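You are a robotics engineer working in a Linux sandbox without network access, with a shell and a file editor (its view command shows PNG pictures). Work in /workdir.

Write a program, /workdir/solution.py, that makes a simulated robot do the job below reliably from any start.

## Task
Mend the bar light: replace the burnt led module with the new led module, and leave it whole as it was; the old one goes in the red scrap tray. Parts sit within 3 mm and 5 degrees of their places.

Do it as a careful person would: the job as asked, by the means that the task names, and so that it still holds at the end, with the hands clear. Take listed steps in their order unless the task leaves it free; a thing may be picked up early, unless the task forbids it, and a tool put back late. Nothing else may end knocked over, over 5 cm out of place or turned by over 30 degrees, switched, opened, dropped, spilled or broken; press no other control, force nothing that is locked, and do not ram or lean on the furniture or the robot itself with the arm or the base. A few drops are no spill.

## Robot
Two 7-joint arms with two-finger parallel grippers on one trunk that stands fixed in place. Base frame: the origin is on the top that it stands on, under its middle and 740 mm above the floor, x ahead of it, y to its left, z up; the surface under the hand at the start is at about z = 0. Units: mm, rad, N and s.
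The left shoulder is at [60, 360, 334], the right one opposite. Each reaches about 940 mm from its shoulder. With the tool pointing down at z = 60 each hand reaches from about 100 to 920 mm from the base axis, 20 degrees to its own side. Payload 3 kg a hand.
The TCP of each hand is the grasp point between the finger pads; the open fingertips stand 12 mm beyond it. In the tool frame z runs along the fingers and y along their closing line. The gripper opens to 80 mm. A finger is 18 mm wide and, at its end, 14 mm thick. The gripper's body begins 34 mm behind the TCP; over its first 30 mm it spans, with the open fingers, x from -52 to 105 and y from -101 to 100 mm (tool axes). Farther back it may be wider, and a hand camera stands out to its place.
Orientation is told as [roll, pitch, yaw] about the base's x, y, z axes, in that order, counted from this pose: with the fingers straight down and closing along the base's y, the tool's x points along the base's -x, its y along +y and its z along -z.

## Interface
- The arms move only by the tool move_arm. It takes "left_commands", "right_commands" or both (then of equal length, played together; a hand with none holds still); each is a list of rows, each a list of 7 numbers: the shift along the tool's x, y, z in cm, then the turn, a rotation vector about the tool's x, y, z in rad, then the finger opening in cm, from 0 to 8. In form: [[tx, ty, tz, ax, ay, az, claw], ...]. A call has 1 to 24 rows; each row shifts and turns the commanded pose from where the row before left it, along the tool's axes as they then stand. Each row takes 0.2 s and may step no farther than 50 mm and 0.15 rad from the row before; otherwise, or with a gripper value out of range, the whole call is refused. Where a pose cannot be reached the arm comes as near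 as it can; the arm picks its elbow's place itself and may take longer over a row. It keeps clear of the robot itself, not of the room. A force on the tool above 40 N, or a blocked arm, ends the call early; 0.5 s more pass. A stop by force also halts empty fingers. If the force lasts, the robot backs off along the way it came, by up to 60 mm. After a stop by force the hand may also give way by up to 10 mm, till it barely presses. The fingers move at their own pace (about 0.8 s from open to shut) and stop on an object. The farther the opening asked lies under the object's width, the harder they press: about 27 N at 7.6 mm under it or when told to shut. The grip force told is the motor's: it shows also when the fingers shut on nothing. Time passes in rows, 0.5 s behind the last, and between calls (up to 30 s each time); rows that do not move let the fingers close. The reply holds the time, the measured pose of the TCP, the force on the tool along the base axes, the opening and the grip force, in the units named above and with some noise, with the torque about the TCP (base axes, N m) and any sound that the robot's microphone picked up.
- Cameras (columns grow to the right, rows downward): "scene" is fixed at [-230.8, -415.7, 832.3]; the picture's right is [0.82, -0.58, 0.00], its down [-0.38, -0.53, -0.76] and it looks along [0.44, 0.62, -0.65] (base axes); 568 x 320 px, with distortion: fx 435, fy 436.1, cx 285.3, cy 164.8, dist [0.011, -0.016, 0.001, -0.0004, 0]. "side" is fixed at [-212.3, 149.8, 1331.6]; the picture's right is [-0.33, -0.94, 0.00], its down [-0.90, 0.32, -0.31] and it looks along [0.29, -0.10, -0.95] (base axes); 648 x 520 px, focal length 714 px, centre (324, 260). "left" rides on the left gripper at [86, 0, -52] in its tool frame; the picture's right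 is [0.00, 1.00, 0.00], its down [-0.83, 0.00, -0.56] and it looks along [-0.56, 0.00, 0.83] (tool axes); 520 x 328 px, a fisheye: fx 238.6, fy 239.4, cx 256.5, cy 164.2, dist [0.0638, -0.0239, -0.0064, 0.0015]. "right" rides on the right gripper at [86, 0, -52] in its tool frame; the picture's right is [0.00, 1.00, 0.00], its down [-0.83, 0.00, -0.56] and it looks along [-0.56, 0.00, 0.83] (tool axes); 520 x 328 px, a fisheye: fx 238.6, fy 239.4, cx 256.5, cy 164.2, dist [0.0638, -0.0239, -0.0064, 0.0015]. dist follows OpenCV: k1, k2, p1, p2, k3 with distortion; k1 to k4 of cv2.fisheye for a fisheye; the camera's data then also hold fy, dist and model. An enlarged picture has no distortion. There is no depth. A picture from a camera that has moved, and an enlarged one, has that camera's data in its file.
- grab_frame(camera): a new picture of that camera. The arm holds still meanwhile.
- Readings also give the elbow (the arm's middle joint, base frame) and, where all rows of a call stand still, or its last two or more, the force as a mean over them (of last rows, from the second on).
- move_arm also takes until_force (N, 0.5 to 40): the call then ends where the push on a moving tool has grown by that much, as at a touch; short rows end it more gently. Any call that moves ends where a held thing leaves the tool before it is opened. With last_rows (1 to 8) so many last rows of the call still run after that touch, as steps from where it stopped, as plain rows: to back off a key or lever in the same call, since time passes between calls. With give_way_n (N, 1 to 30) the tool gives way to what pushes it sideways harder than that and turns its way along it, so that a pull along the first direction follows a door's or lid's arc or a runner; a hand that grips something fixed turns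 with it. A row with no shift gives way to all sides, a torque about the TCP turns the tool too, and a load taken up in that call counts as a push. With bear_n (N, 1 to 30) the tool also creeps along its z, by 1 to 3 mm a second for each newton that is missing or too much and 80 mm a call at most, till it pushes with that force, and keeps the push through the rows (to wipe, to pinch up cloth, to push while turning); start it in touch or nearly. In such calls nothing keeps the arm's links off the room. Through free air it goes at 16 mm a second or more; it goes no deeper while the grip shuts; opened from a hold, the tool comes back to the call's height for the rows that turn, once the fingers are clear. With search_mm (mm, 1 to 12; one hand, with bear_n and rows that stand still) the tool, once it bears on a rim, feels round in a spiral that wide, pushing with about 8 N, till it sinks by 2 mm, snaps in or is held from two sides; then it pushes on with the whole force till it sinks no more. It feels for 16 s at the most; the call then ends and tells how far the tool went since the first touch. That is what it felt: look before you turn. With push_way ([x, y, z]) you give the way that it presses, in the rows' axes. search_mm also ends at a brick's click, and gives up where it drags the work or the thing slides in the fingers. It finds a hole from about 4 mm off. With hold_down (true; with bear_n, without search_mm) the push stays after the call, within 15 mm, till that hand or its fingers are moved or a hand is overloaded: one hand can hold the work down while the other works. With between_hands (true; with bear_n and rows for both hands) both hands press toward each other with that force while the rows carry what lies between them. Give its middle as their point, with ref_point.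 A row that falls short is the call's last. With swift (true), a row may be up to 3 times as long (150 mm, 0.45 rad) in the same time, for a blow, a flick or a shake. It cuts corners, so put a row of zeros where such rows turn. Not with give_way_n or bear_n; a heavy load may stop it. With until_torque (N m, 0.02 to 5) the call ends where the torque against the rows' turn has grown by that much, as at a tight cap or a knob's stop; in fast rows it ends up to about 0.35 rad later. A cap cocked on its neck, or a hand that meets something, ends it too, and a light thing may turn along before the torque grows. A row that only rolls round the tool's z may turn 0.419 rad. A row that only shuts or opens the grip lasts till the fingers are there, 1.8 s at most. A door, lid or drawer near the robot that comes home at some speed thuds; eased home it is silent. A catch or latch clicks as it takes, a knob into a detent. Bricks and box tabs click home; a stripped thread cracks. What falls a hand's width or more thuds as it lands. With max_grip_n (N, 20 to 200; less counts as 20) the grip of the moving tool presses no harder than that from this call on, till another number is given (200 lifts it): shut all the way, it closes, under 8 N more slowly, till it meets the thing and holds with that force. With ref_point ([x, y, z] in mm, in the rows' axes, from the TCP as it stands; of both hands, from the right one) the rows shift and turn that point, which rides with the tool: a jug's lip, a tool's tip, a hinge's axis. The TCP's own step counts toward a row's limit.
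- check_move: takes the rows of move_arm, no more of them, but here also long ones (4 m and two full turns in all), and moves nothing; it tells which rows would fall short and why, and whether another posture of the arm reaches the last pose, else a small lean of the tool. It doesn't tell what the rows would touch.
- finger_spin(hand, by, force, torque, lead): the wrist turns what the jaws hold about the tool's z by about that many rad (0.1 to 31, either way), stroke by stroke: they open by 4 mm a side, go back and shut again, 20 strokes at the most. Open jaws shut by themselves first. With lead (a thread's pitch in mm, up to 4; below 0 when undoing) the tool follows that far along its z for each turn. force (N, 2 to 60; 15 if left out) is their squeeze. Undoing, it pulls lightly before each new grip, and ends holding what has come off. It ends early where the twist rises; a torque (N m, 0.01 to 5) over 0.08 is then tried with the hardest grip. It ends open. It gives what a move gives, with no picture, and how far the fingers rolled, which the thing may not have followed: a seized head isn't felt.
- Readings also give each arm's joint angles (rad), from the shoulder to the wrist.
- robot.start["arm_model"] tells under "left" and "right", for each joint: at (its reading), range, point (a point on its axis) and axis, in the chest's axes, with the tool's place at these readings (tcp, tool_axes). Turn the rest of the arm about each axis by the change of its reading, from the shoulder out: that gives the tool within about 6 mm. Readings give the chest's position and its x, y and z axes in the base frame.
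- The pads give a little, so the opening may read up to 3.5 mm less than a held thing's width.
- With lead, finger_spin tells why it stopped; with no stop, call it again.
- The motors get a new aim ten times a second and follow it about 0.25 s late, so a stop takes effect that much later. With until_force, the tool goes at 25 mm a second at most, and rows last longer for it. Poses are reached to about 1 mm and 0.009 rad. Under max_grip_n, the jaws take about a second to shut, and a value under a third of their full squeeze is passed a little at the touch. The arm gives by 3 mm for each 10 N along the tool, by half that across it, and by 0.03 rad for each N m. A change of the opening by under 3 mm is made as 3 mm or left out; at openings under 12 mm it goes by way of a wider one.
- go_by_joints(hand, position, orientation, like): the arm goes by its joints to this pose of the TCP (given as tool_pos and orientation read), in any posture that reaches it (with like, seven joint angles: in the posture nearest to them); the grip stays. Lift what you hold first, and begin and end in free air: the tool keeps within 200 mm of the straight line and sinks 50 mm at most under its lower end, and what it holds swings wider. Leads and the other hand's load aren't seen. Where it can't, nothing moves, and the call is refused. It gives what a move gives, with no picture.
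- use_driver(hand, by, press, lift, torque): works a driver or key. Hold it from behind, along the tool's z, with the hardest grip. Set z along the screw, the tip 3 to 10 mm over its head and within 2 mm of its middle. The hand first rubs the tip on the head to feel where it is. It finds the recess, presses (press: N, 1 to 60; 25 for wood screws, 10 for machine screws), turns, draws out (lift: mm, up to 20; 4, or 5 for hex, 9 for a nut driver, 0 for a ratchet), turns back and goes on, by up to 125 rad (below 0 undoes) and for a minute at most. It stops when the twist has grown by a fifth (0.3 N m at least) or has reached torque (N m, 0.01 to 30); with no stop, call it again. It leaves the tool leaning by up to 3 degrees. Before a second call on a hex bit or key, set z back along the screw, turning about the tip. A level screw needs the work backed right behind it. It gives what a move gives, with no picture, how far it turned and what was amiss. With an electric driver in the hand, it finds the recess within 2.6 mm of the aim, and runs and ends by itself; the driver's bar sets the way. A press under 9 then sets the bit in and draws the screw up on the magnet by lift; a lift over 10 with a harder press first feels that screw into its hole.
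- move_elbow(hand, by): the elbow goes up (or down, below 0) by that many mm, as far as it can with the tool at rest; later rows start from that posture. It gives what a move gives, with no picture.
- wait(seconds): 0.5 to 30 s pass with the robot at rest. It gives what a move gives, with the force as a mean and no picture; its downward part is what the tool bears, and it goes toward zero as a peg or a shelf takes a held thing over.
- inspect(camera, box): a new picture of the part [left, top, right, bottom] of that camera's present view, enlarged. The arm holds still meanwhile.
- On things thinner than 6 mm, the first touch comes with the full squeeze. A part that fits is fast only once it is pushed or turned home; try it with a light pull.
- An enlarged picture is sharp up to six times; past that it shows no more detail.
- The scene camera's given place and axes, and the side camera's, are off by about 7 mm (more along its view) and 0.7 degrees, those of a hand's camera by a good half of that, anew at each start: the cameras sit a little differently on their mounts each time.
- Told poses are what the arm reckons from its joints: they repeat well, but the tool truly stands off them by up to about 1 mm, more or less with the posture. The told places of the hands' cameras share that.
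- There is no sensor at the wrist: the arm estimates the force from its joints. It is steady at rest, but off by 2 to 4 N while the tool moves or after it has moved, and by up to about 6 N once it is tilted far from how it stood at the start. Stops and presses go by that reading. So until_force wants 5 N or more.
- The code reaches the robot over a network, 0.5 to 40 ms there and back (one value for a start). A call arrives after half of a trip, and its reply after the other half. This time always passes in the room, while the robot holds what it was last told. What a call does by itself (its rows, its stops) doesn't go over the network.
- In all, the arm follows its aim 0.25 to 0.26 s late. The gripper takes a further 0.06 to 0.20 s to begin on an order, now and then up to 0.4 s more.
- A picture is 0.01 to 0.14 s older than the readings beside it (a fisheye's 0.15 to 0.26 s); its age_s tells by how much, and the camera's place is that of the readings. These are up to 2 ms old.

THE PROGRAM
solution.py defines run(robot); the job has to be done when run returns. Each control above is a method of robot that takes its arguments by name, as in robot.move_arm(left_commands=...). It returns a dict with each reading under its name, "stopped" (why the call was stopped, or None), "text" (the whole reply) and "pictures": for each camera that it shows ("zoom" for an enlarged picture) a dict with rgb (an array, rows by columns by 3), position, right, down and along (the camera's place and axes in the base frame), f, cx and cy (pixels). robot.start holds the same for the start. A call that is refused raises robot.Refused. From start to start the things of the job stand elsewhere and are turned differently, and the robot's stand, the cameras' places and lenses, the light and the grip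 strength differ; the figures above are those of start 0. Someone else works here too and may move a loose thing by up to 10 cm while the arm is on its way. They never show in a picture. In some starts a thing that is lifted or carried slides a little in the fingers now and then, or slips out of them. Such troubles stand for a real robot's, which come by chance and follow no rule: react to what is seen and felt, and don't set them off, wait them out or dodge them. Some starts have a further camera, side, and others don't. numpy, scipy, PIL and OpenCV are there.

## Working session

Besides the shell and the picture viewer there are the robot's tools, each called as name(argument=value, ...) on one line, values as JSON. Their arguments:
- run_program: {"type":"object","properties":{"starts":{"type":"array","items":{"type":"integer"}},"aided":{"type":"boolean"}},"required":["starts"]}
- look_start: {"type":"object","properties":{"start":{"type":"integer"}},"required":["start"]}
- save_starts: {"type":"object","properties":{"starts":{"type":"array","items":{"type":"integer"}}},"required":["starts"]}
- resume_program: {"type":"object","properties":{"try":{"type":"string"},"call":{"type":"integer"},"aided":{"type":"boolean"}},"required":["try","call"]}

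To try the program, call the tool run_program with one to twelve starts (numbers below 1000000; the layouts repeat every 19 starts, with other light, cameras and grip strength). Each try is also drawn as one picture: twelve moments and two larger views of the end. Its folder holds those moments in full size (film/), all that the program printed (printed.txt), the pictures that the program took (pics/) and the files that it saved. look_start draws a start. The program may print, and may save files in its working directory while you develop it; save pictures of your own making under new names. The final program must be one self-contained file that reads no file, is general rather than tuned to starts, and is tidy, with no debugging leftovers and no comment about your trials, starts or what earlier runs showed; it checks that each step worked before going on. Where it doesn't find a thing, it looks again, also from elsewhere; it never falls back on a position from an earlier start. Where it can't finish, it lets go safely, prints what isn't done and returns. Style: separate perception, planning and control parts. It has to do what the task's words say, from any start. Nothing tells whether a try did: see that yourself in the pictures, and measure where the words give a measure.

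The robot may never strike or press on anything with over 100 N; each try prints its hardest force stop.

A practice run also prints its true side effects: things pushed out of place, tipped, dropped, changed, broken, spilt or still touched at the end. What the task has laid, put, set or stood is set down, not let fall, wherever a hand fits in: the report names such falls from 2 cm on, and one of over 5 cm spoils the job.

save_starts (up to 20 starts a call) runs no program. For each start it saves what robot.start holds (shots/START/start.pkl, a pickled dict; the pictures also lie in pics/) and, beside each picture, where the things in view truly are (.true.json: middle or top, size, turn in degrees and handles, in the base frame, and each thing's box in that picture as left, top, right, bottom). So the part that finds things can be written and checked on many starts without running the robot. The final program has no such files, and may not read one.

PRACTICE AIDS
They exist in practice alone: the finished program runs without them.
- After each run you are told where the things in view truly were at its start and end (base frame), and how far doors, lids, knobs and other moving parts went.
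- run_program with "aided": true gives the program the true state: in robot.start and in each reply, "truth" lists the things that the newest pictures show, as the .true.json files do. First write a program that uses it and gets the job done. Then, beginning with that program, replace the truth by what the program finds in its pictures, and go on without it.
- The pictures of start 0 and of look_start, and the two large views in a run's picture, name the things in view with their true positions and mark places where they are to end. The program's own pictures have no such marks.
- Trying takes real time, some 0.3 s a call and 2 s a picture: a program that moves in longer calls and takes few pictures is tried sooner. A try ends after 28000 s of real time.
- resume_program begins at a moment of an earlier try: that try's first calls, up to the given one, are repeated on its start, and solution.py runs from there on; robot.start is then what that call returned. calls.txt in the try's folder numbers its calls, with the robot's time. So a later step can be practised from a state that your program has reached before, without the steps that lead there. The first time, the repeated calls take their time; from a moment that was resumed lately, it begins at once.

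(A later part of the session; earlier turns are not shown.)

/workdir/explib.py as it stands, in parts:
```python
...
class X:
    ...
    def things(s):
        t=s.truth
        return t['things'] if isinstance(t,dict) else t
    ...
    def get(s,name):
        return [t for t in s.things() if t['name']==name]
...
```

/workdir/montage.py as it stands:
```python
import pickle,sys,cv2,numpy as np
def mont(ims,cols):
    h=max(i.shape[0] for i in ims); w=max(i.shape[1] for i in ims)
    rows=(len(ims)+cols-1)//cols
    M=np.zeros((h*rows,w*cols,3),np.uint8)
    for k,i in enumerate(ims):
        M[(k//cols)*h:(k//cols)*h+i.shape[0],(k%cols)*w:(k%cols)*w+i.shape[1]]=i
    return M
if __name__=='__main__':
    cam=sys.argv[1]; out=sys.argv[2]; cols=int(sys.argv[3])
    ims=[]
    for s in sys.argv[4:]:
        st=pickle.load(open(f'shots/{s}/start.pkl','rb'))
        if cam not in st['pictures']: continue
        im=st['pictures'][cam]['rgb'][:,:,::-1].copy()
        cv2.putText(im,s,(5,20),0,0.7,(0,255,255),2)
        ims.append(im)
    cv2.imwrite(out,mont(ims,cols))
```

run_program(starts=[7], aided=true)

```text
start 7: the program ran to its end; ended at 107 s after 76 calls; force stops 0; side effects: none; picture: runs/010_start7/film.png
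truly, at the start (base frame, mm): bar light housing middle [199.0, -102.0, 26.0], turned -107.0 degrees; led module middle [124.0, 148.0, 17.0], turned -118.0 degrees; glare frame middle [199.0, -102.0, 25.0], turned -107.0 degrees; opal diffuser middle [199.0, -102.0, 36.0], turned -107.0 degrees; end clip middle [229.0, -3.0, 52.0], turned -107.0 degrees; end clip middle [170.0, -200.0, 52.0], turned -107.0 degrees; scrap top [230.0, -390.0, 4.0], turned -90.0 degrees; leaflet middle [466.0, 0.0, 133.0], turned -98.0 degrees; price list book middle [500.0, -510.0, 8.0], turned -94.0 degrees; red scrap tray middle [230.0, -390.0, 15.0], turned -90.0 degrees
truly, at the end (base frame, mm): bar light housing middle [199.0, -102.0, 26.0], turned -107.0 degrees; led module middle [124.0, 148.0, 17.0], turned -118.0 degrees; glare frame middle [199.0, -102.0, 25.0], turned -107.0 degrees; opal diffuser middle [199.0, -102.0, 36.0], turned -107.0 degrees; end clip middle [229.0, -3.0, 52.0], turned -107.0 degrees; end clip middle [170.0, -200.0, 52.0], turned -107.0 degrees; scrap top [230.0, -390.0, 4.0], turned -90.0 degrees; leaflet middle [466.0, 0.0, 133.0], turned -98.0 degrees; red scrap tray middle [230.0, -390.0, 15.0], turned -90.0 degrees; price list book middle [500.0, -510.0, 8.0], turned -94.0 degrees
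None) ([-0.4, -0.1, 0.3], [-1, 4, 0], 2.2, None) ([-0.2, 0.0, 0.0], [-1, 4, 0], 0.2, None)
  C [ 0.2 -0.   0. ] [-0.2  0.2  0.2] [ 0.1 -0.1 -0.1] [0.1 0.2 0.5]
A ([0.0, 0.6, -0.5], [-3, -4, 0], 0.3, None) ([0.0, 0.5, 0.2], [2, 1, -5], 0.7, None) ([-0.1, 0.5, 0.3], [2, 1, -5], 0.6, None)
  B ([-0.3, 0.2, 0.3], [0, 0, -3], -0.1, None) ([-0.3, 0.4, -0.3], [1, 0, -3], 0.5, None) ([-0.3, -0.1, -0.4], [1, 0, -3], 0.9, None)
  C [0.3 0.1 0.4] [-0.1 -0.   0.8] [-0.1  0.4  0.5] [-0.3  0.3  0.8]
A ([-0.4, 0.6, -0.2], [0, 0, -3], -0.7, None) ([-0.1, 0.5, 0.1], [0, 0, 0], 1.0, None) ([-0.2, 0.3, 0.3], [-1, 0, 0], 0.9, None)
  B ([0.2, 0.0, 0.2], [-1, 0, 0], 0.9, None) ([0.2, 0.4, -0.5], [0, 0, -2], 0.1, None) ([-0.2, -0.2, 0.1], [-1, 0, -2], 1.2, None)
  C [ 0.2  0.2 -0.1] [-0.2 -0.2  0.1] [0.2 0.5 0.5] [0.2 0.9 0.5]
A ([-0.7, 0.8, -0.1], [-5, -1, -2], -0.1, None) ([-0.8, 0.6, 0.4], [-3, -1, 2], 2.1, None) ([-0.7, 0.6, 0.6], [-5, -1, 2], 2.1, None)
  B ([-0.8, 0.3, -0.5], [-5, -1, 2], 1.4, None) ([-0.6, 0.4, 0.5], [-5, -1, 2], 2.2, None) ([-0.0, 0.0, 0.0], [-5, -1, 2], 1.0, None)
  C [ 0. -0.  0.] [-0.1  0.1  0. ] [-0.2  0.5  0. ] [-0.3 -0.2 -0.3]
A ([-0.2, -0.1, 0.1], [-1, 2, -2], 1.7, None) ([-0.3, 0.2, 0.1], [-1, 2, -2], 0.3, None) ([-0.2, 0.3, 0.4], [-3, 1, -2], 0.0, None)
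  B ([0.1, 0.3, 0.1], [-1, 2, -2], 1.8, None) ([0.2, -0.2, 0.4], [-3, 1, -2], 1.6, None) ([-0.3, 0.4, 0.2], [-3, 1, -2], 1.0, None)
  C [ 0.3 -0.4 -0.2] [-0.4  0.5  0.1] [ 0.5 -0.1 -0.1] [ 0.3  0.  -0.4]
A ([-0.1, 0.7, 0.0], [-5, 3, 4], 0.3, None) ([-0.2, 0.1, 0.6], [-3, 4, 4], 0.2, None) ([-0.2, 0.2, 0.8], [-3, 4, 4], 0.2, None)
  B ([-0.3, 0.3, 0.7], [-3, 4, 4], 0.4, None) ([-0.5, 0.5, 0.5], [-3, 4, 4], 0.6, None) ([-0.5, 0.4, 0.7], [-3, 4, 4], 1.0, None)
  C [ 0.5 -0.4 -0.7] [ 0.2  0.1 -0.4] [ 0.2 -0.4 -0.3] [ 0.1 -0.1 -0.2]
A ([-0.6, 0.5, 1.1], [3, -3, -5], 1.9, None) ([-0.2, 0.5, 1.0], [1, -2, -1], -0.1, None) ([-0.4, 0.3, 0.8], [1, -2, -1], 0.4, None)
  B ([-0.1, 0.4, 0.6], [1, -2, -1], 3.0, None) ([-0.1, 0.6, 0.5], [1, -2, -1], 0.3, None) ([-0.3, 0.2, 0.4], [1, -2, -1], 1.0, None)
  C [ 0.3 -0.2 -0.4] [-0.2  0.1  0.6] [-0.3  0.2  0.4] [-0.   0.3 -0.1]
A ([-0.5, 0.9, -0.4], [-2, -4, -1], 2.4, None) ([-0.1, 0.7, 0.2], [1, -3, -3], 1.7, None) ([-0.1, 0.7, 0.5], [-1, -3, -3], 1.7, None)
  B ([-0.2, 0.3, 0.3], [-1, -3, -3], 2.4, None) ([-0.2, 0.8, 0.6], [-1, -3, -3], -0.6, None) ([-0.6, 0.4, 0.7], [-1, -3, -3], 0.1, None)
  C [ 0.6 -0.4 -0.7] [ 0.7  0.  -0.3] [ 0.7 -0.1  0.5] [ 0.9  0.1 -0.1]
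```

```bash
cd /workdir
python3 - <<'E'
import pickle,cv2,numpy as np
from montage import mont
ims=[]
for s in range(0,12):
    st=pickle.load(open(f'shots/{s}/start.pkl','rb'))
    h='left' if s%2 else 'right'
    im=st['pictures'][h]['rgb'][205:328,60:460,::-1]
    ims.append(cv2.resize(im,None,fx=1.6,fy=1.6,interpolation=cv2.INTER_CUBIC))
cv2.imwrite('v/a.png',mont(ims,3))
E
```

```text
(no output)
```

View /workdir/v/a.png

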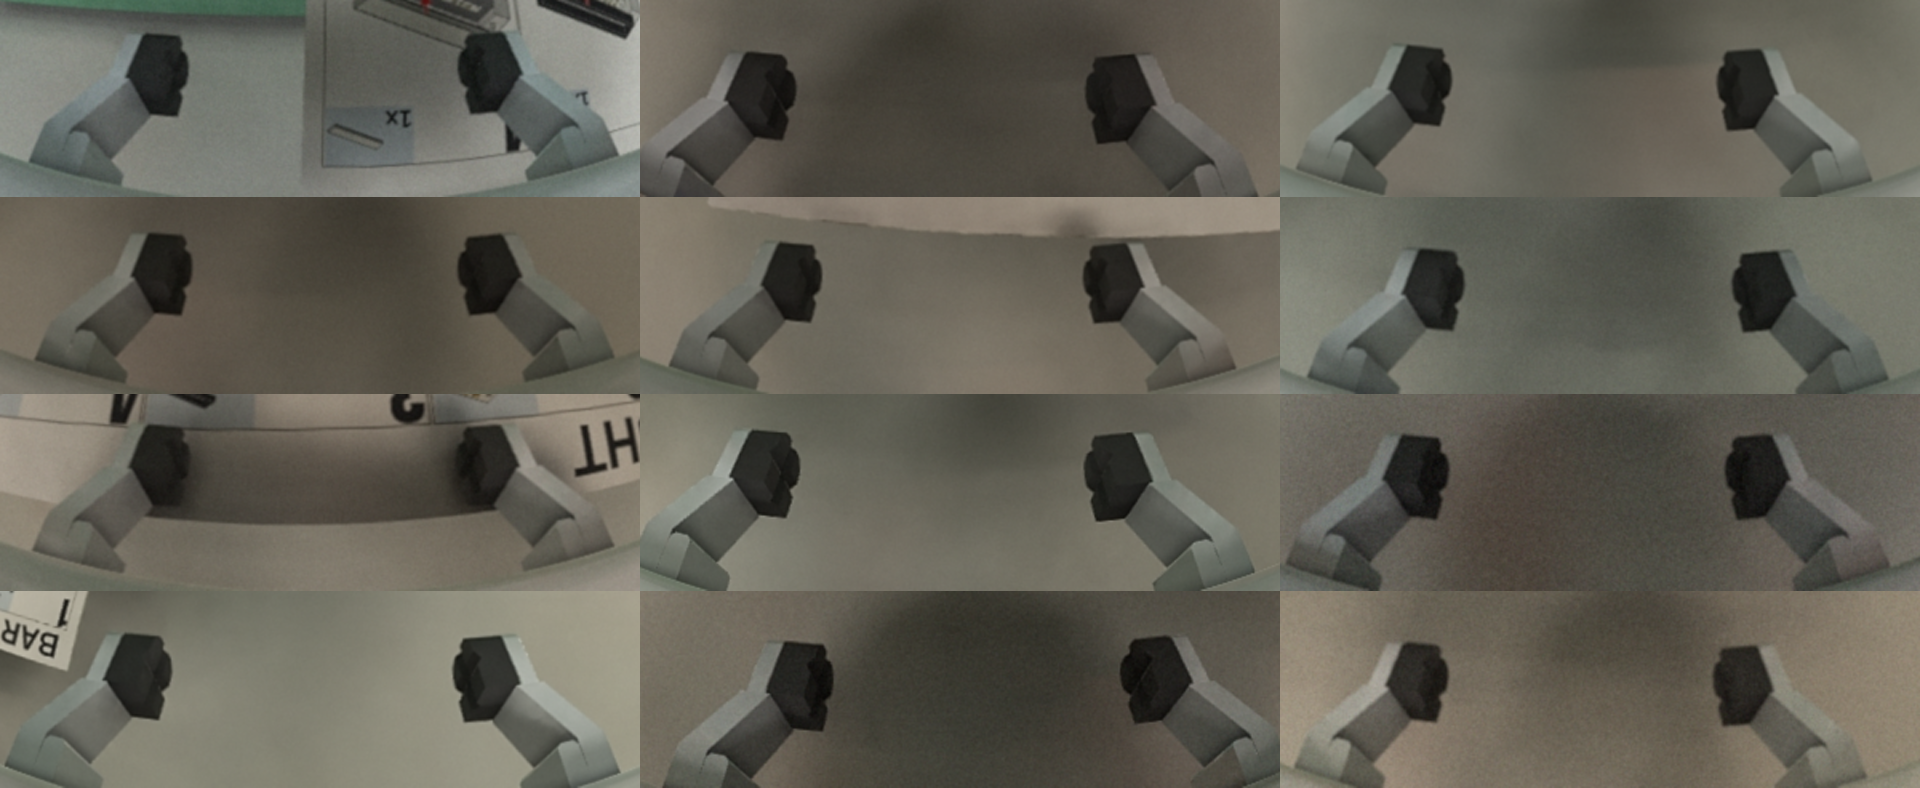

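```bash
mkdir -p /workdir/src && cd /workdir/src && cat > a_model.py <<'E'
"""Mend the bar light: swap its burnt LED module for the new one.

The end clips and the cover (glare frame with the diffuser in it) are set
aside, the burnt module goes into the scrap tray, the new one onto the free
pins, and the light is closed again.  Units: mm, rad, N.
"""
import math
from dataclasses import dataclass, field

import cv2
import numpy as np
from scipy.optimize import least_squares
from scipy.spatial.transform import Rotation


class Trouble(Exception):
    """A step did not work; the caller may try it again."""


class Slipped(Trouble):
    """The held part has left the fingers."""


# ======================================================================
# Geometry and the parts' dimensions
# ======================================================================

FINGERS_DOWN = np.diag([-1.0, 1.0, -1.0, 1.0])


def wrap(angle, period=2 * math.pi):
    return (angle + period / 2) % period - period / 2


def frame_at(x=0.0, y=0.0, z=0.0, yaw=0.0, pitch=0.0, roll=0.0):
    pose = np.eye(4)
    pose[:3, :3] = Rotation.from_euler("xyz", [roll, pitch, yaw]).as_matrix()
    pose[:3, 3] = x, y, z
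    return pose


def inverse(pose):
    return np.linalg.inv(pose)


def apply(pose, points):
    return np.asarray(points, float) @ pose[:3, :3].T + pose[:3, 3]


def yaw_of(pose):
    return math.atan2(-pose[0, 1], pose[1, 1])


def tool_frame(stance):
    """A stance is the tool's (x, y, z, yaw, pitch)."""
    return frame_at(*stance) @ FINGERS_DOWN


def stance_of(tool):
    upright = tool @ FINGERS_DOWN
    yaw = yaw_of(upright)
    pitch = math.atan2(-upright[2, 0], upright[2, 2])
    return np.array([*tool[:3, 3], yaw, pitch])


def raised(stance, by):
    return stance + np.array([0.0, 0.0, by, 0.0, 0.0])


@dataclass(frozen=True)
class Shape:
    """A box whose frame lies in the middle of its underside, x along its length."""
    name: str
    length: float
    width: float
    height: float
    grip_height: float = 0.0


HOUSING = Shape("housing", 238, 44, 52)
CLIP = Shape("end clip", 32, 44, 15, 14.0)
COVER = Shape("cover", 186, 44, 28, 15.0)
FRAME = Shape("glare frame", 186, 44, 18, 15.0)
DIFFUSER = Shape("diffuser", 186, 38, 16, 19.5)
MODULE = Shape("led module", 56, 26, 10, 14.0)
TRAY = Shape("scrap tray", 140, 100, 30)
LEAFLET = Shape("leaflet", 420, 193, 265)

BED_TOP = 16.0          # the housing's floor, which carries modules and frame
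BLOCK_TOP = 44.0        # its two end blocks, which carry the clips
BLOCK_INNER = 95.0
PEG_X = 107.0
CLIP_X = 103.0
SLOT_PITCH = 60.0
DIFFUSER_RISE = 12.0    # the diffuser's underside over the frame's
REST_TOP = 12.0         # the block on which the new module waits
TRAY_FLOOR = 4.0
LEAFLET_LEAN = 0.505    # the sheet's run per unit of height


@dataclass(eq=False)
class Thing:
    """What is known of one thing on the bench."""
    shape: Shape
    pose: np.ndarray = None
    seat: np.ndarray = None     # its place in the housing's frame
    seated: bool = False
    label: str = ""


def clip_seat(end):
    """A clip's own x points outward, since its hole is off its middle."""
    return frame_at(end * CLIP_X, 0, BLOCK_TOP, 0 if end > 0 else math.pi)


def module_seat(slot):
    return frame_at(slot * SLOT_PITCH, 0, BED_TOP)


class Bench:
    """The things of the job."""

    def __init__(self):
        self.housing = Thing(HOUSING, label="bar light")
        self.clips = [Thing(CLIP, seat=clip_seat(end), seated=True, label="end clip") for end in (1, -1)]
        self.cover = Thing(COVER, seat=frame_at(z=BED_TOP), seated=True, label="cover")
        self.burnt = Thing(MODULE, seated=True, label="burnt module")
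        self.spare = Thing(MODULE, label="new module")
        self.rest = Thing(Shape("module rest", 52, 20, REST_TOP))
        self.tray = Thing(TRAY, label="scrap tray")
        self.leaflet = Thing(LEAFLET, label="leaflet")
        self.level = 0.0

    @property
    def parts(self):
        return [*self.clips, self.cover, self.burnt, self.spare]

    def move_housing(self, pose):
        self.housing.pose = pose
        for part in self.parts:
            if part.seated and part.seat is not None:
                part.pose = pose @ part.seat
E
cat > d_control.py <<'E'


# ======================================================================
# Control
# ======================================================================

MAX_ROWS = 24
FREE_STEP = 40.0        # mm a row with empty fingers
CARRY_STEP = 25.0
TURN_STEP = 0.14
GENTLE_GRIP = 20
FULL_GRIP = 200


class Arm:
    """One arm: keeps track of the commanded pose and turns stances into rows."""

    def __init__(self, robot, name):
        self.robot, self.name = robot, name
        self.side = 1 if name == "left" else -1
        self.shoulder = np.array(robot.start["arm_model"][name]["point"][0][:2], float)
        self.sounds = ""
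        self.held = None        # the Thing in the fingers
        self.in_hand = None     # its pose in the tool's frame
        self._read(robot.start)
        self.claw = min(80.0, self.opening)
        self.aim = self.tool.copy()
        self.stance = stance_of(self.tool)

    def _read(self, reply):
        roll, pitch, yaw = reply[self.name + "_orientation"]
        self.tool = frame_at(*reply[self.name + "_tool_pos"], yaw, pitch, roll) @ FINGERS_DOWN
        self.opening = reply[self.name + "_opening"]
        self.force = np.array(reply[self.name + "_ft_force"], float)
        self.sounds += " ".join(line for line in reply["text"].splitlines() if line.startswith("heard"))

    def _rows(self, stances):
        rows, last = [], self.aim
        for stance in stances:
            pose = tool_frame(stance)
            step = inverse(last) @ pose
            turn = Rotation.from_matrix(step[:3, :3]).as_rotvec()
            rows.append([*(step[:3, 3] / 10).tolist(), *turn.tolist(), self.claw / 10])
            last = pose
        return rows

    def _pieces(self, path, step, turn_step):
        stances, last = [], self.stance
        for goal in path:
            change = goal - last
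            count = max(1, math.ceil(np.linalg.norm(change[:3]) / step),
                        math.ceil(np.linalg.norm(change[3:]) / turn_step))
            stances += [last + change * (i + 1) / count for i in range(count)]
            last = goal
        return stances

    def _take_measured_pose(self):
        stance = stance_of(self.tool)
        stance[3] = self.stance[3] + wrap(stance[3] - self.stance[3])
        self.aim, self.stance = self.tool.copy(), stance

    def _send(self, stances, **options):
        """Plays the stances; tells whether the arm got through them."""
        reply = self.robot.move_arm(**{self.name + "_commands": self._rows(stances)}, **options)
        self._read(reply)
        first, last = self.stance, stances[-1]
        if reply["stopped"] is None and "out of reach" not in reply["text"]:
            self.aim, self.stance = tool_frame(last), last
            return True
        if np.allclose(first[[0, 1, 3, 4]], last[[0, 1, 3, 4]]) and "out of reach" not in reply["text"]:
            self.stance = raised(last, self.tool[2, 3] - last[2])
            self.aim = tool_frame(self.stance)
        else:
            turned = np.array([first[3]] + [s[3] for s in stances])
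            nearest = np.argmin(abs(wrap(turned - stance_of(self.tool)[3])))
            self.stance = np.array([*first[:3], turned[nearest], 0.0])
            self._take_measured_pose()
        return False

    def _check_hold(self):
        if self.held is not None and self.opening < min(self.held.shape.width, self.held.shape.length) - 8:
            raise Slipped(f"the {self.held.label} slipped out of the fingers")

    def _trim_aim(self):
        """In free air the measured pose slowly corrects what is believed to be commanded."""
        error = inverse(self.aim) @ self.tool
        trim = np.eye(4)
        trim[:3, :3] = Rotation.from_rotvec(0.2 * Rotation.from_matrix(error[:3, :3]).as_rotvec()).as_matrix()
        trim[:3, 3] = 0.2 * error[:3, 3]
        self.aim = self.aim @ trim

    def can_follow(self, path):
        stances = self._pieces(path, 1000.0, 2.5)
        try:
            reply = self.robot.check_move(**{self.name + "_commands": self._rows(stances)})
        except self.robot.Refused:
            return False
        return "would fall short" not in reply["text"]

    def follow(self, path, step=None, settle=0, free=True):
        """Goes along the stances of a path."""
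        step = step or (CARRY_STEP if self.held else FREE_STEP)
        stances = self._pieces(path, step, TURN_STEP)
        stances += [stances[-1]] * settle
        for start in range(0, len(stances), MAX_ROWS):
            arrived = self._send(stances[start:start + MAX_ROWS])
            self._check_hold()
            if not arrived:
                raise Trouble(f"the {self.name} arm was stopped on its way")
        if free:
            self._trim_aim()

    def lower(self, height, force, step=2.0):
        """Sinks to that height or until it bears on something; tells whether it touched."""
        stances = self._pieces([raised(self.stance, height - self.stance[2])], step, TURN_STEP)
        for start in range(0, len(stances), MAX_ROWS):
            arrived = self._send(stances[start:start + MAX_ROWS], until_force=force)
            self._check_hold()
            if not arrived:
                return True
        return False

    def set_claw(self, opening, **options):
        self.claw = opening
        self._send([self.stance] * 2, **options)

    def close(self):
        """Meets the part gently, then holds it with the full grip."""
        self.set_claw(0.0, max_grip_n=GENTLE_GRIP)
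        self.set_claw(0.0, max_grip_n=FULL_GRIP)

    def release(self, opening):
        self.held = self.in_hand = None
        self.set_claw(opening)

    def heard(self):
        sounds, self.sounds = self.sounds, ""
        return sounds
E
cat > c_plan.py <<'E'


# ======================================================================
# Planning
# ======================================================================
# A slab is (x, y, yaw, half length, half width, z): z is the top of an
# obstacle, and the underside of something that the arm moves.

FINGER_ROOM = 8.0       # the play on each side of a part as the fingers come and go
TRAVEL_GAP = 8.0
WORK_GAP = 4.0
HOVER = 30.0
SHOULDER_ROOM = 275.0   # the elbow can't fold far enough to work nearer to its own base
LONGEST_REACH = 830.0
POLE = (-25.0, 0.0, 0.0, 75.0, 48.0, 1000.0)


def slab(pose, x, y, half_length, half_width, z):
    centre = apply(pose, [x, y, 0.0])
    return centre[0], centre[1], yaw_of(pose), half_length, half_width, pose[2, 3] + z


def outline(thing):
    return slab(thing.pose, 0, 0, thing.shape.length / 2, thing.shape.width / 2, thing.shape.height)


def side_gaps(a, b):
    """How far apart two slabs are in plan view (below 0: they overlap); broadcasts."""
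    dx, dy = b[..., 0] - a[..., 0], b[..., 1] - a[..., 1]
    cos, sin = abs(np.cos(a[..., 2] - b[..., 2])), abs(np.sin(a[..., 2] - b[..., 2]))
    gap = -np.inf
    for own, other in ((a, b), (b, a)):
        c, s = np.cos(own[..., 2]), np.sin(own[..., 2])
        along = abs(dx * c + dy * s) - own[..., 3] - other[..., 3] * cos - other[..., 4] * sin
        across = abs(dy * c - dx * s) - own[..., 4] - other[..., 3] * sin - other[..., 4] * cos
        gap = np.maximum(gap, np.maximum(along, across))
    return gap


def hand_slabs(opening):
    """The hand in its upright frame, where the camera lies towards -x."""
    slabs = [(0, 0, 0, 34, 101, 34), (-26.5, 0, 0, 78.5, 45, 34), (-20, 0, 0, 110, 75, 110)]
    for side in (1, -1):
        slabs.append((0, side * (opening / 2 + 7), 0, 9, 7, -12))
        slabs.append((0, side * (opening / 2 + 13), 0, 11, 13, 8))
    return np.array(slabs, float)


def part_slab(shape, in_hand):
    pose = FINGERS_DOWN @ in_hand
    sag = abs(pose[2, 0]) * shape.length / 2 + abs(pose[2, 1]) * shape.width / 2
    return np.array([slab(pose, 0, 0, shape.length / 2, shape.width / 2, -sag)])


def placed(slabs, stances):
    """The hand's slabs at each stance, in the base frame: stances x slabs x 6."""
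    q = np.atleast_2d(stances)[:, None, :]
    cos, sin = np.cos(q[..., 3]), np.sin(q[..., 3])
    x = slabs[:, 0] * np.cos(q[..., 4]) + slabs[:, 5] * np.sin(q[..., 4])
    sag = slabs[:, 0] * np.sin(q[..., 4]) + slabs[:, 3] * abs(np.sin(q[..., 4]))
    return np.stack(np.broadcast_arrays(
        q[..., 0] + cos * x - sin * slabs[:, 1], q[..., 1] + sin * x + cos * slabs[:, 1],
        q[..., 3] + slabs[:, 2], slabs[:, 3], slabs[:, 4], q[..., 2] + slabs[:, 5] - sag), axis=-1)


@dataclass
class Grasp:
    """Where the tool holds a part: turn 0 or pi is across it, else by its ends."""
    shape: Shape
    shift: float
    turn: float

    @property
    def across(self):
        return abs(math.sin(self.turn)) < 0.5

    @property
    def span(self):
        return self.shape.width if self.across else self.shape.length

    @property
    def opening(self):
        return min(80.0, self.span + 2 * FINGER_ROOM)

    @property
    def in_hand(self):
        return inverse(frame_at(z=self.shape.grip_height, yaw=self.turn) @ frame_at(self.shift) @ FINGERS_DOWN)


def grasps_for(shape, across_only):
    """Long parts are taken a little beyond their middle, so that the camera sees their near end."""
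    shifts = {CLIP: (0,), MODULE: (0, 12, -12)}.get(shape, (10, 25, -15))
    grasps = [Grasp(shape, shift, turn) for shift in shifts for turn in (0.0, math.pi)]
    if not across_only and shape.length < 60:
        grasps += [Grasp(shape, 0, turn) for turn in (math.pi / 2, -math.pi / 2)]
    return grasps


class Planner:
    """Chooses grasps, places to set things down, and paths."""

    def __init__(self, bench, mat, arms):
        self.bench, self.mat, self.arms = bench, mat, arms

    # ---- obstacles

    def obstacles(self, without=()):
        bench, slabs = self.bench, []
        if bench.housing.pose is not None and bench.housing not in without:
            pose = bench.housing.pose
            slabs.append(slab(pose, 0, 0, HOUSING.length / 2, HOUSING.width / 2, BED_TOP + MODULE.height))
            slabs += [slab(pose, end * PEG_X, 0, 12, HOUSING.width / 2, HOUSING.height) for end in (1, -1)]
        if bench.tray.pose is not None:
            half_length, half_width = TRAY.length / 2, TRAY.width / 2
            for side in (1, -1):
                slabs.append(slab(bench.tray.pose, side * (half_length - 3), 0, 3, half_width, TRAY.height))
                slabs.append(slab(bench.tray.pose, 0, side * (half_width - 3), half_length, 3, TRAY.height))
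        carried = [arm.held for arm in self.arms]
        for thing in (*bench.parts, bench.rest):
            hidden = thing.seated and bench.housing in without
            if thing.pose is not None and not hidden and thing not in without and thing not in carried:
                slabs.append(outline(thing))
        return np.array(slabs, float).reshape(-1, 6)

    def robot_slabs(self):
        return np.array([POLE] + [(arm.shoulder[0] - 35, arm.shoulder[1], 0, 120, 100, 1000) for arm in self.arms])

    def leaflet_gaps(self, movers):
        """The leaflet leans back, so at each height its face lies elsewhere."""
        height = np.clip(movers[..., 5], 0, LEAFLET.height)
        if self.bench.leaflet.pose is None:
            return movers[..., 5] - LEAFLET.height
        pose = self.bench.leaflet.pose
        front = height * LEAFLET_LEAN
        middle = (front + LEAFLET.width) / 2
        section = np.stack(np.broadcast_arrays(
            pose[0, 3] + pose[0, 1] * middle, pose[1, 3] + pose[1, 1] * middle, yaw_of(pose),
            LEAFLET.length / 2 + 10, (LEAFLET.width - front) / 2), axis=-1)
        return np.maximum(side_gaps(movers, section), movers[..., 5] - LEAFLET.height - 10) - 2

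    def clearance(self, slabs, stances, without=(), robot=False):
        """The least gap between these slabs and the room, for each stance."""
        movers = placed(slabs, stances)
        fixed = self.obstacles(without)
        if robot:
            fixed = np.vstack([fixed, self.robot_slabs()])
        gaps = self.leaflet_gaps(movers)
        if len(fixed):
            a = movers[:, :, None, :]
            gaps = np.minimum(gaps, np.maximum(side_gaps(a, fixed), a[..., 5] - fixed[:, 5]).min(axis=2))
        return gaps.min(axis=1)

    # ---- reach

    @staticmethod
    def for_arm(arm, stances):
        """The same stances with the yaw wound so that it lies within the wrist's range."""
        stances = np.array(stances, float)
        heading = np.arctan2(stances[..., 1] - arm.shoulder[1], stances[..., 0] - arm.shoulder[0])
        middle = heading - arm.side * math.pi / 4
        stances[..., 3] = middle + wrap(stances[..., 3] - middle)
        return stances

    def reach_margin(self, arm, stances):
        """A rough measure in mm of how easily the arm takes each stance (below 0: it can't)."""
        q = np.atleast_2d(stances)
        offset = q[:, :2] - arm.shoulder
        radius = np.hypot(*offset.T)
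        twist = abs(q[:, 3] - np.arctan2(offset[:, 1], offset[:, 0]) + arm.side * math.pi / 4)
        nearest = np.interp(q[:, 2], [30, 60, 110, 200, 330], [232, 245, SHOULDER_ROOM, SHOULDER_ROOM, 230])
        body = placed(hand_slabs(0)[:2], q)[:, :, None, :]
        other = next(a for a in self.arms if a is not arm)
        posts = np.array([(-40, 0, 0, 68, 22, 0), (*other.shoulder, 0, 60, 60, 0)])
        return np.minimum.reduce([radius - nearest, LONGEST_REACH - radius, (2.7 - twist) * 100,
                                  side_gaps(body, posts).min(axis=(1, 2))])

    # ---- paths

    def routes(self, arm, start, goal, opening, load=None, without=()):
        """Paths up, across and down again that are clear of the room, the lowest first."""
        hand = hand_slabs(opening)
        middle = (start + goal) / 2
        outward = middle[:2] - arm.shoulder
        hubs = [None, np.array([220.0, middle[1]]),
                arm.shoulder + outward * max(1.0, (SHOULDER_ROOM + 50) / np.linalg.norm(outward)),
                np.array([200.0, -arm.side * 20.0])]
        lowest = max(start[2], goal[2])
        for height in lowest + np.array([0, 10, 20, 35, 55, 90, 140, 200, 280]):
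            if height > max(lowest, 400):
                return
            first, last = raised(start, height - start[2]), raised(goal, height - goal[2])
            for hub in hubs:
                for share in ((0.5,) if hub is None else (0.5, 0.0, 1.0)):
                    across = [first, last]
                    if hub is not None:
                        across.insert(1, np.array([*hub, *(first + share * (last - first))[2:]]))
                    swept = np.vstack([np.linspace(a, b, 2 + int(np.linalg.norm((b - a) * [1, 1, 1, 110, 110]) / 8))
                                       for a, b in zip(across, across[1:])])
                    ends = self.reach_margin(arm, [first, last]).min()
                    if self.reach_margin(arm, swept).min() < min(0.0, max(ends - 2, -15)):
                        continue
                    if self.clearance(hand, swept, without).min() < TRAVEL_GAP:
                        continue
                    if load is not None and self.clearance(load, swept, without, robot=True).min() < TRAVEL_GAP:
                        continue
                    yield across + [goal]

    def route(self, arm, goal, then=()):
        """A path to the goal that the robot itself also finds clear, or None."""
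        load = None if arm.held is None else part_slab(arm.held.shape, arm.in_hand)
        opening = max(arm.opening, arm.claw)
        for tried, path in enumerate(self.routes(arm, arm.stance, goal, opening, load)):
            if arm.can_follow(path + list(then)):
                return path
            if tried >= 10:
                break
        return None

    # ---- grasps and places

    def stance_for(self, arm, pose, in_hand):
        return self.for_arm(arm, stance_of(pose @ inverse(in_hand)))

    def work_margin(self, arm, stances, opening, without):
        """How comfortably the open hand fits at each stance and above it (below 0: not at all)."""
        stances = np.atleast_2d(stances)
        room = self.clearance(hand_slabs(opening), stances, without) - WORK_GAP
        return np.minimum.reduce([room, self.reach_margin(arm, stances),
                                  self.reach_margin(arm, raised(stances, HOVER + 15))])

    def pick_margin(self, arm, part, grasp):
        bench = self.bench
        without = [part, bench.housing] if part.seated else [part, bench.rest]
        return self.work_margin(arm, self.stance_for(arm, part.pose, grasp.in_hand), grasp.opening, without)[0]

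    def seat_places(self, arm, part, in_hand, opening):
        """(cost, pose) of the ways to put the part into its seat."""
        turns = (0.0,) if part.shape is CLIP else (0.0, math.pi)
        places = []
        for turn in turns:
            pose = self.bench.housing.pose @ part.seat @ frame_at(yaw=turn)
            stance = self.stance_for(arm, pose, in_hand)
            margin = self.work_margin(arm, stance, opening, [part, self.bench.housing])[0]
            if margin > 0:
                places.append((self.stance_cost(arm, stance, margin), pose))
        return sorted(places, key=lambda place: place[0])

    @staticmethod
    def stance_cost(arm, stances, margin):
        heading = np.arctan2(stances[..., 1] - arm.shoulder[1], stances[..., 0] - arm.shoulder[0])
        return 8 * np.maximum(0, 25 - margin) + 40 * np.maximum(0, abs(stances[..., 3] - heading) - 1.2)

    @staticmethod
    def stances_over(arm, spots, z, in_hand):
        """The stances that put the held part on spots (x, y, yaw) at height z."""
        q = stance_of(frame_at(z=z) @ inverse(in_hand))
        cos, sin = np.cos(spots[:, 2]), np.sin(spots[:, 2])
        return Planner.for_arm(arm, np.stack(np.broadcast_arrays(
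            spots[:, 0] + cos * q[0] - sin * q[1], spots[:, 1] + sin * q[0] + cos * q[1],
            q[2], spots[:, 2] + q[3], q[4]), axis=-1))

    @staticmethod
    def best_places(spots, z, cost, count=4):
        places = []
        for i in np.argsort(cost):
            if len(places) == count or not np.isfinite(cost[i]):
                break
            if all(np.hypot(*(spots[i, :2] - pose[:2, 3])) + 60 * abs(wrap(spots[i, 2] - yaw_of(pose))) > 35
                   for _, pose in places):
                places.append((cost[i], frame_at(spots[i, 0], spots[i, 1], z, spots[i, 2])))
        return places

    def tray_places(self, arm, part, in_hand, opening):
        tray = self.bench.tray.pose
        grid = np.array([(x, y, 0) for x in range(-40, 41, 8) for y in range(-24, 25, 8)], float)
        spots = np.array([(*point[:2], yaw_of(tray) + turn) for point in apply(tray, grid)
                          for turn in np.arange(-6, 6) * math.pi / 6])
        z = tray[2, 3] + TRAY_FLOOR
        stances = self.stances_over(arm, spots, z, in_hand)
        margin = np.minimum(self.work_margin(arm, stances, opening, [part]),
                            self.clearance(part_slab(part.shape, in_hand), stances, [part]) - WORK_GAP) - 3
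        cost = self.stance_cost(arm, stances, margin) + np.hypot(*(spots[:, :2] - tray[:2, 3]).T)
        return self.best_places(spots, z, np.where(margin > 0, cost, np.inf))

    def free_places(self, arm, part, in_hand, opening, origin, taker=None):
        """Bare mat near the origin, out of the way of all other work.

        With a taker, that arm must be able to take the part from there across its width.
        """
        shape, bench = part.shape, self.bench
        spots = np.stack(np.meshgrid(np.arange(30, 400, 12.0), np.arange(-420, 421, 12.0),
                                     np.arange(-12, 12) * math.pi / 12), axis=-1).reshape(-1, 3)
        spots = spots[self.mat.room_at(spots[:, :2]) > shape.width / 2 + 10]
        stances = self.stances_over(arm, spots, bench.level, in_hand)
        keep = self.reach_margin(arm, raised(stances, HOVER + 15)) > 8
        spots, stances = spots[keep], stances[keep]
        load, hand = part_slab(shape, in_hand), hand_slabs(opening)
        low = np.vstack([load, hand[[3, 5]]])
        keep = self.mat.room_under(placed(low, stances)).min(axis=1) > 8
        spots, stances = spots[keep], stances[keep]
        if not len(spots):
            return []
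        margin = np.minimum.reduce([
            self.work_margin(arm, stances, opening, [] if part.seated else [part]) - 4,
            self.clearance(load, stances, [part], robot=True) - 14,
            side_gaps(placed(load, stances), self.finger_zones(part)).min(axis=1),
            self.mat.room_from_strangers(placed(hand[:2], stances)).min(axis=1)])
        if taker is not None:
            grasps = [Grasp(shape, 0, turn) for turn in (0.0, math.pi)]
            margin = np.minimum(margin, np.maximum.reduce([
                self.work_margin(taker, self.stances_over(taker, spots, bench.level, g.in_hand), g.opening, [part]) - 8
                for g in grasps]))
        cost = (self.stance_cost(arm, stances, margin) + 0.6 * np.hypot(*(stances[:, :2] - origin[:2]).T)
                + 30 * abs(stances[:, 3] - origin[3]))
        return self.best_places(spots, bench.level, np.where(margin > 0, cost, np.inf))

    def finger_zones(self, part):
        """Ground that the fingers need beside the other things."""
        bench = self.bench
        zones = [slab(bench.housing.pose, 0, 0, HOUSING.length / 2 + 10, HOUSING.width / 2 + 28, 0), outline(bench.tray)]
        for other in bench.parts:
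            if other is not part and not other.seated and other.pose is not None:
                ends = 30 if other is bench.spare else 8
                zones.append(slab(other.pose, 0, 0, other.shape.length / 2 + ends, other.shape.width / 2 + 32, 0))
        return np.array(zones)
E
```

```text
(no output)
```

```bash
cd /workdir && ls && cat src/a_model.py
```

```text
e1.py
explib.py
mm.py
montage.py
pics
pp.sh
runs
shots
solution.py
src
start0
tools_list.py
v
"""Mend the bar light: swap its burnt LED module for the new one.

The end clips and the cover (glare frame with the diffuser in it) are set
aside, the burnt module goes into the scrap tray, the new one onto the free
pins, and the light is closed again.  Units: mm, rad, N.
"""
import math
from dataclasses import dataclass, field

import cv2
import numpy as np
from scipy.optimize import least_squares
from scipy.spatial.transform import Rotation


class Trouble(Exception):
    """A step did not work; the caller may try it again."""


class Slipped(Trouble):
    """The held part has left the fingers."""


# ======================================================================
# Geometry and the parts' dimensions
# ======================================================================

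FINGERS_DOWN = np.diag([-1.0, 1.0, -1.0, 1.0])


def wrap(angle, period=2 * math.pi):
    return (angle + period / 2) % period - period / 2


def frame_at(x=0.0, y=0.0, z=0.0, yaw=0.0, pitch=0.0, roll=0.0):
    pose = np.eye(4)
    pose[:3, :3] = Rotation.from_euler("xyz", [roll, pitch, yaw]).as_matrix()
    pose[:3, 3] = x, y, z
    return pose


def inverse(pose):
    return np.linalg.inv(pose)


def apply(pose, points):
    return np.asarray(points, float) @ pose[:3, :3].T + pose[:3, 3]


def yaw_of(pose):
    return math.atan2(-pose[0, 1], pose[1, 1])


def tool_frame(stance):
    """A stance is the tool's (x, y, z, yaw, pitch)."""
    return frame_at(*stance) @ FINGERS_DOWN


def stance_of(tool):
    upright = tool @ FINGERS_DOWN
    yaw = yaw_of(upright)
    pitch = math.atan2(-upright[2, 0], upright[2, 2])
    return np.array([*tool[:3, 3], yaw, pitch])


def raised(stance, by):
    return stance + np.array([0.0, 0.0, by, 0.0, 0.0])


@dataclass(frozen=True)
class Shape:
    """A box whose frame lies in the middle of its underside, x along its length."""
    name: str
    length: float
    width: float
    height: float
    grip_height: float = 0.0


HOUSING = Shape("housing", 238, 44, 52)
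CLIP = Shape("end clip", 32, 44, 15, 14.0)
COVER = Shape("cover", 186, 44, 28, 15.0)
FRAME = Shape("glare frame", 186, 44, 18, 15.0)
DIFFUSER = Shape("diffuser", 186, 38, 16, 19.5)
MODULE = Shape("led module", 56, 26, 10, 14.0)
TRAY = Shape("scrap tray", 140, 100, 30)
LEAFLET = Shape("leaflet", 420, 193, 265)

BED_TOP = 16.0          # the housing's floor, which carries modules and frame
BLOCK_TOP = 44.0        # its two end blocks, which carry the clips
BLOCK_INNER = 95.0
PEG_X = 107.0
CLIP_X = 103.0
SLOT_PITCH = 60.0
DIFFUSER_RISE = 12.0    # the diffuser's underside over the frame's
REST_TOP = 12.0         # the block on which the new module waits
TRAY_FLOOR = 4.0
LEAFLET_LEAN = 0.505    # the sheet's run per unit of height


@dataclass(eq=False)
class Thing:
    """What is known of one thing on the bench."""
    shape: Shape
    pose: np.ndarray = None
    seat: np.ndarray = None     # its place in the housing's frame
    seated: bool = False
    label: str = ""


def clip_seat(end):
    """A clip's own x points outward, since its hole is off its middle."""
    return frame_at(end * CLIP_X, 0, BLOCK_TOP, 0 if end > 0 else math.pi)


def module_seat(slot):
    return frame_at(slot * SLOT_PITCH, 0, BED_TOP)


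class Bench:
    """The things of the job."""

    def __init__(self):
        self.housing = Thing(HOUSING, label="bar light")
        self.clips = [Thing(CLIP, seat=clip_seat(end), seated=True, label="end clip") for end in (1, -1)]
        self.cover = Thing(COVER, seat=frame_at(z=BED_TOP), seated=True, label="cover")
        self.burnt = Thing(MODULE, seated=True, label="burnt module")
        self.spare = Thing(MODULE, label="new module")
        self.rest = Thing(Shape("module rest", 52, 20, REST_TOP))
        self.tray = Thing(TRAY, label="scrap tray")
        self.leaflet = Thing(LEAFLET, label="leaflet")
        self.level = 0.0

    @property
    def parts(self):
        return [*self.clips, self.cover, self.burnt, self.spare]

    def move_housing(self, pose):
        self.housing.pose = pose
        for part in self.parts:
            if part.seated and part.seat is not None:
                part.pose = pose @ part.seat
```

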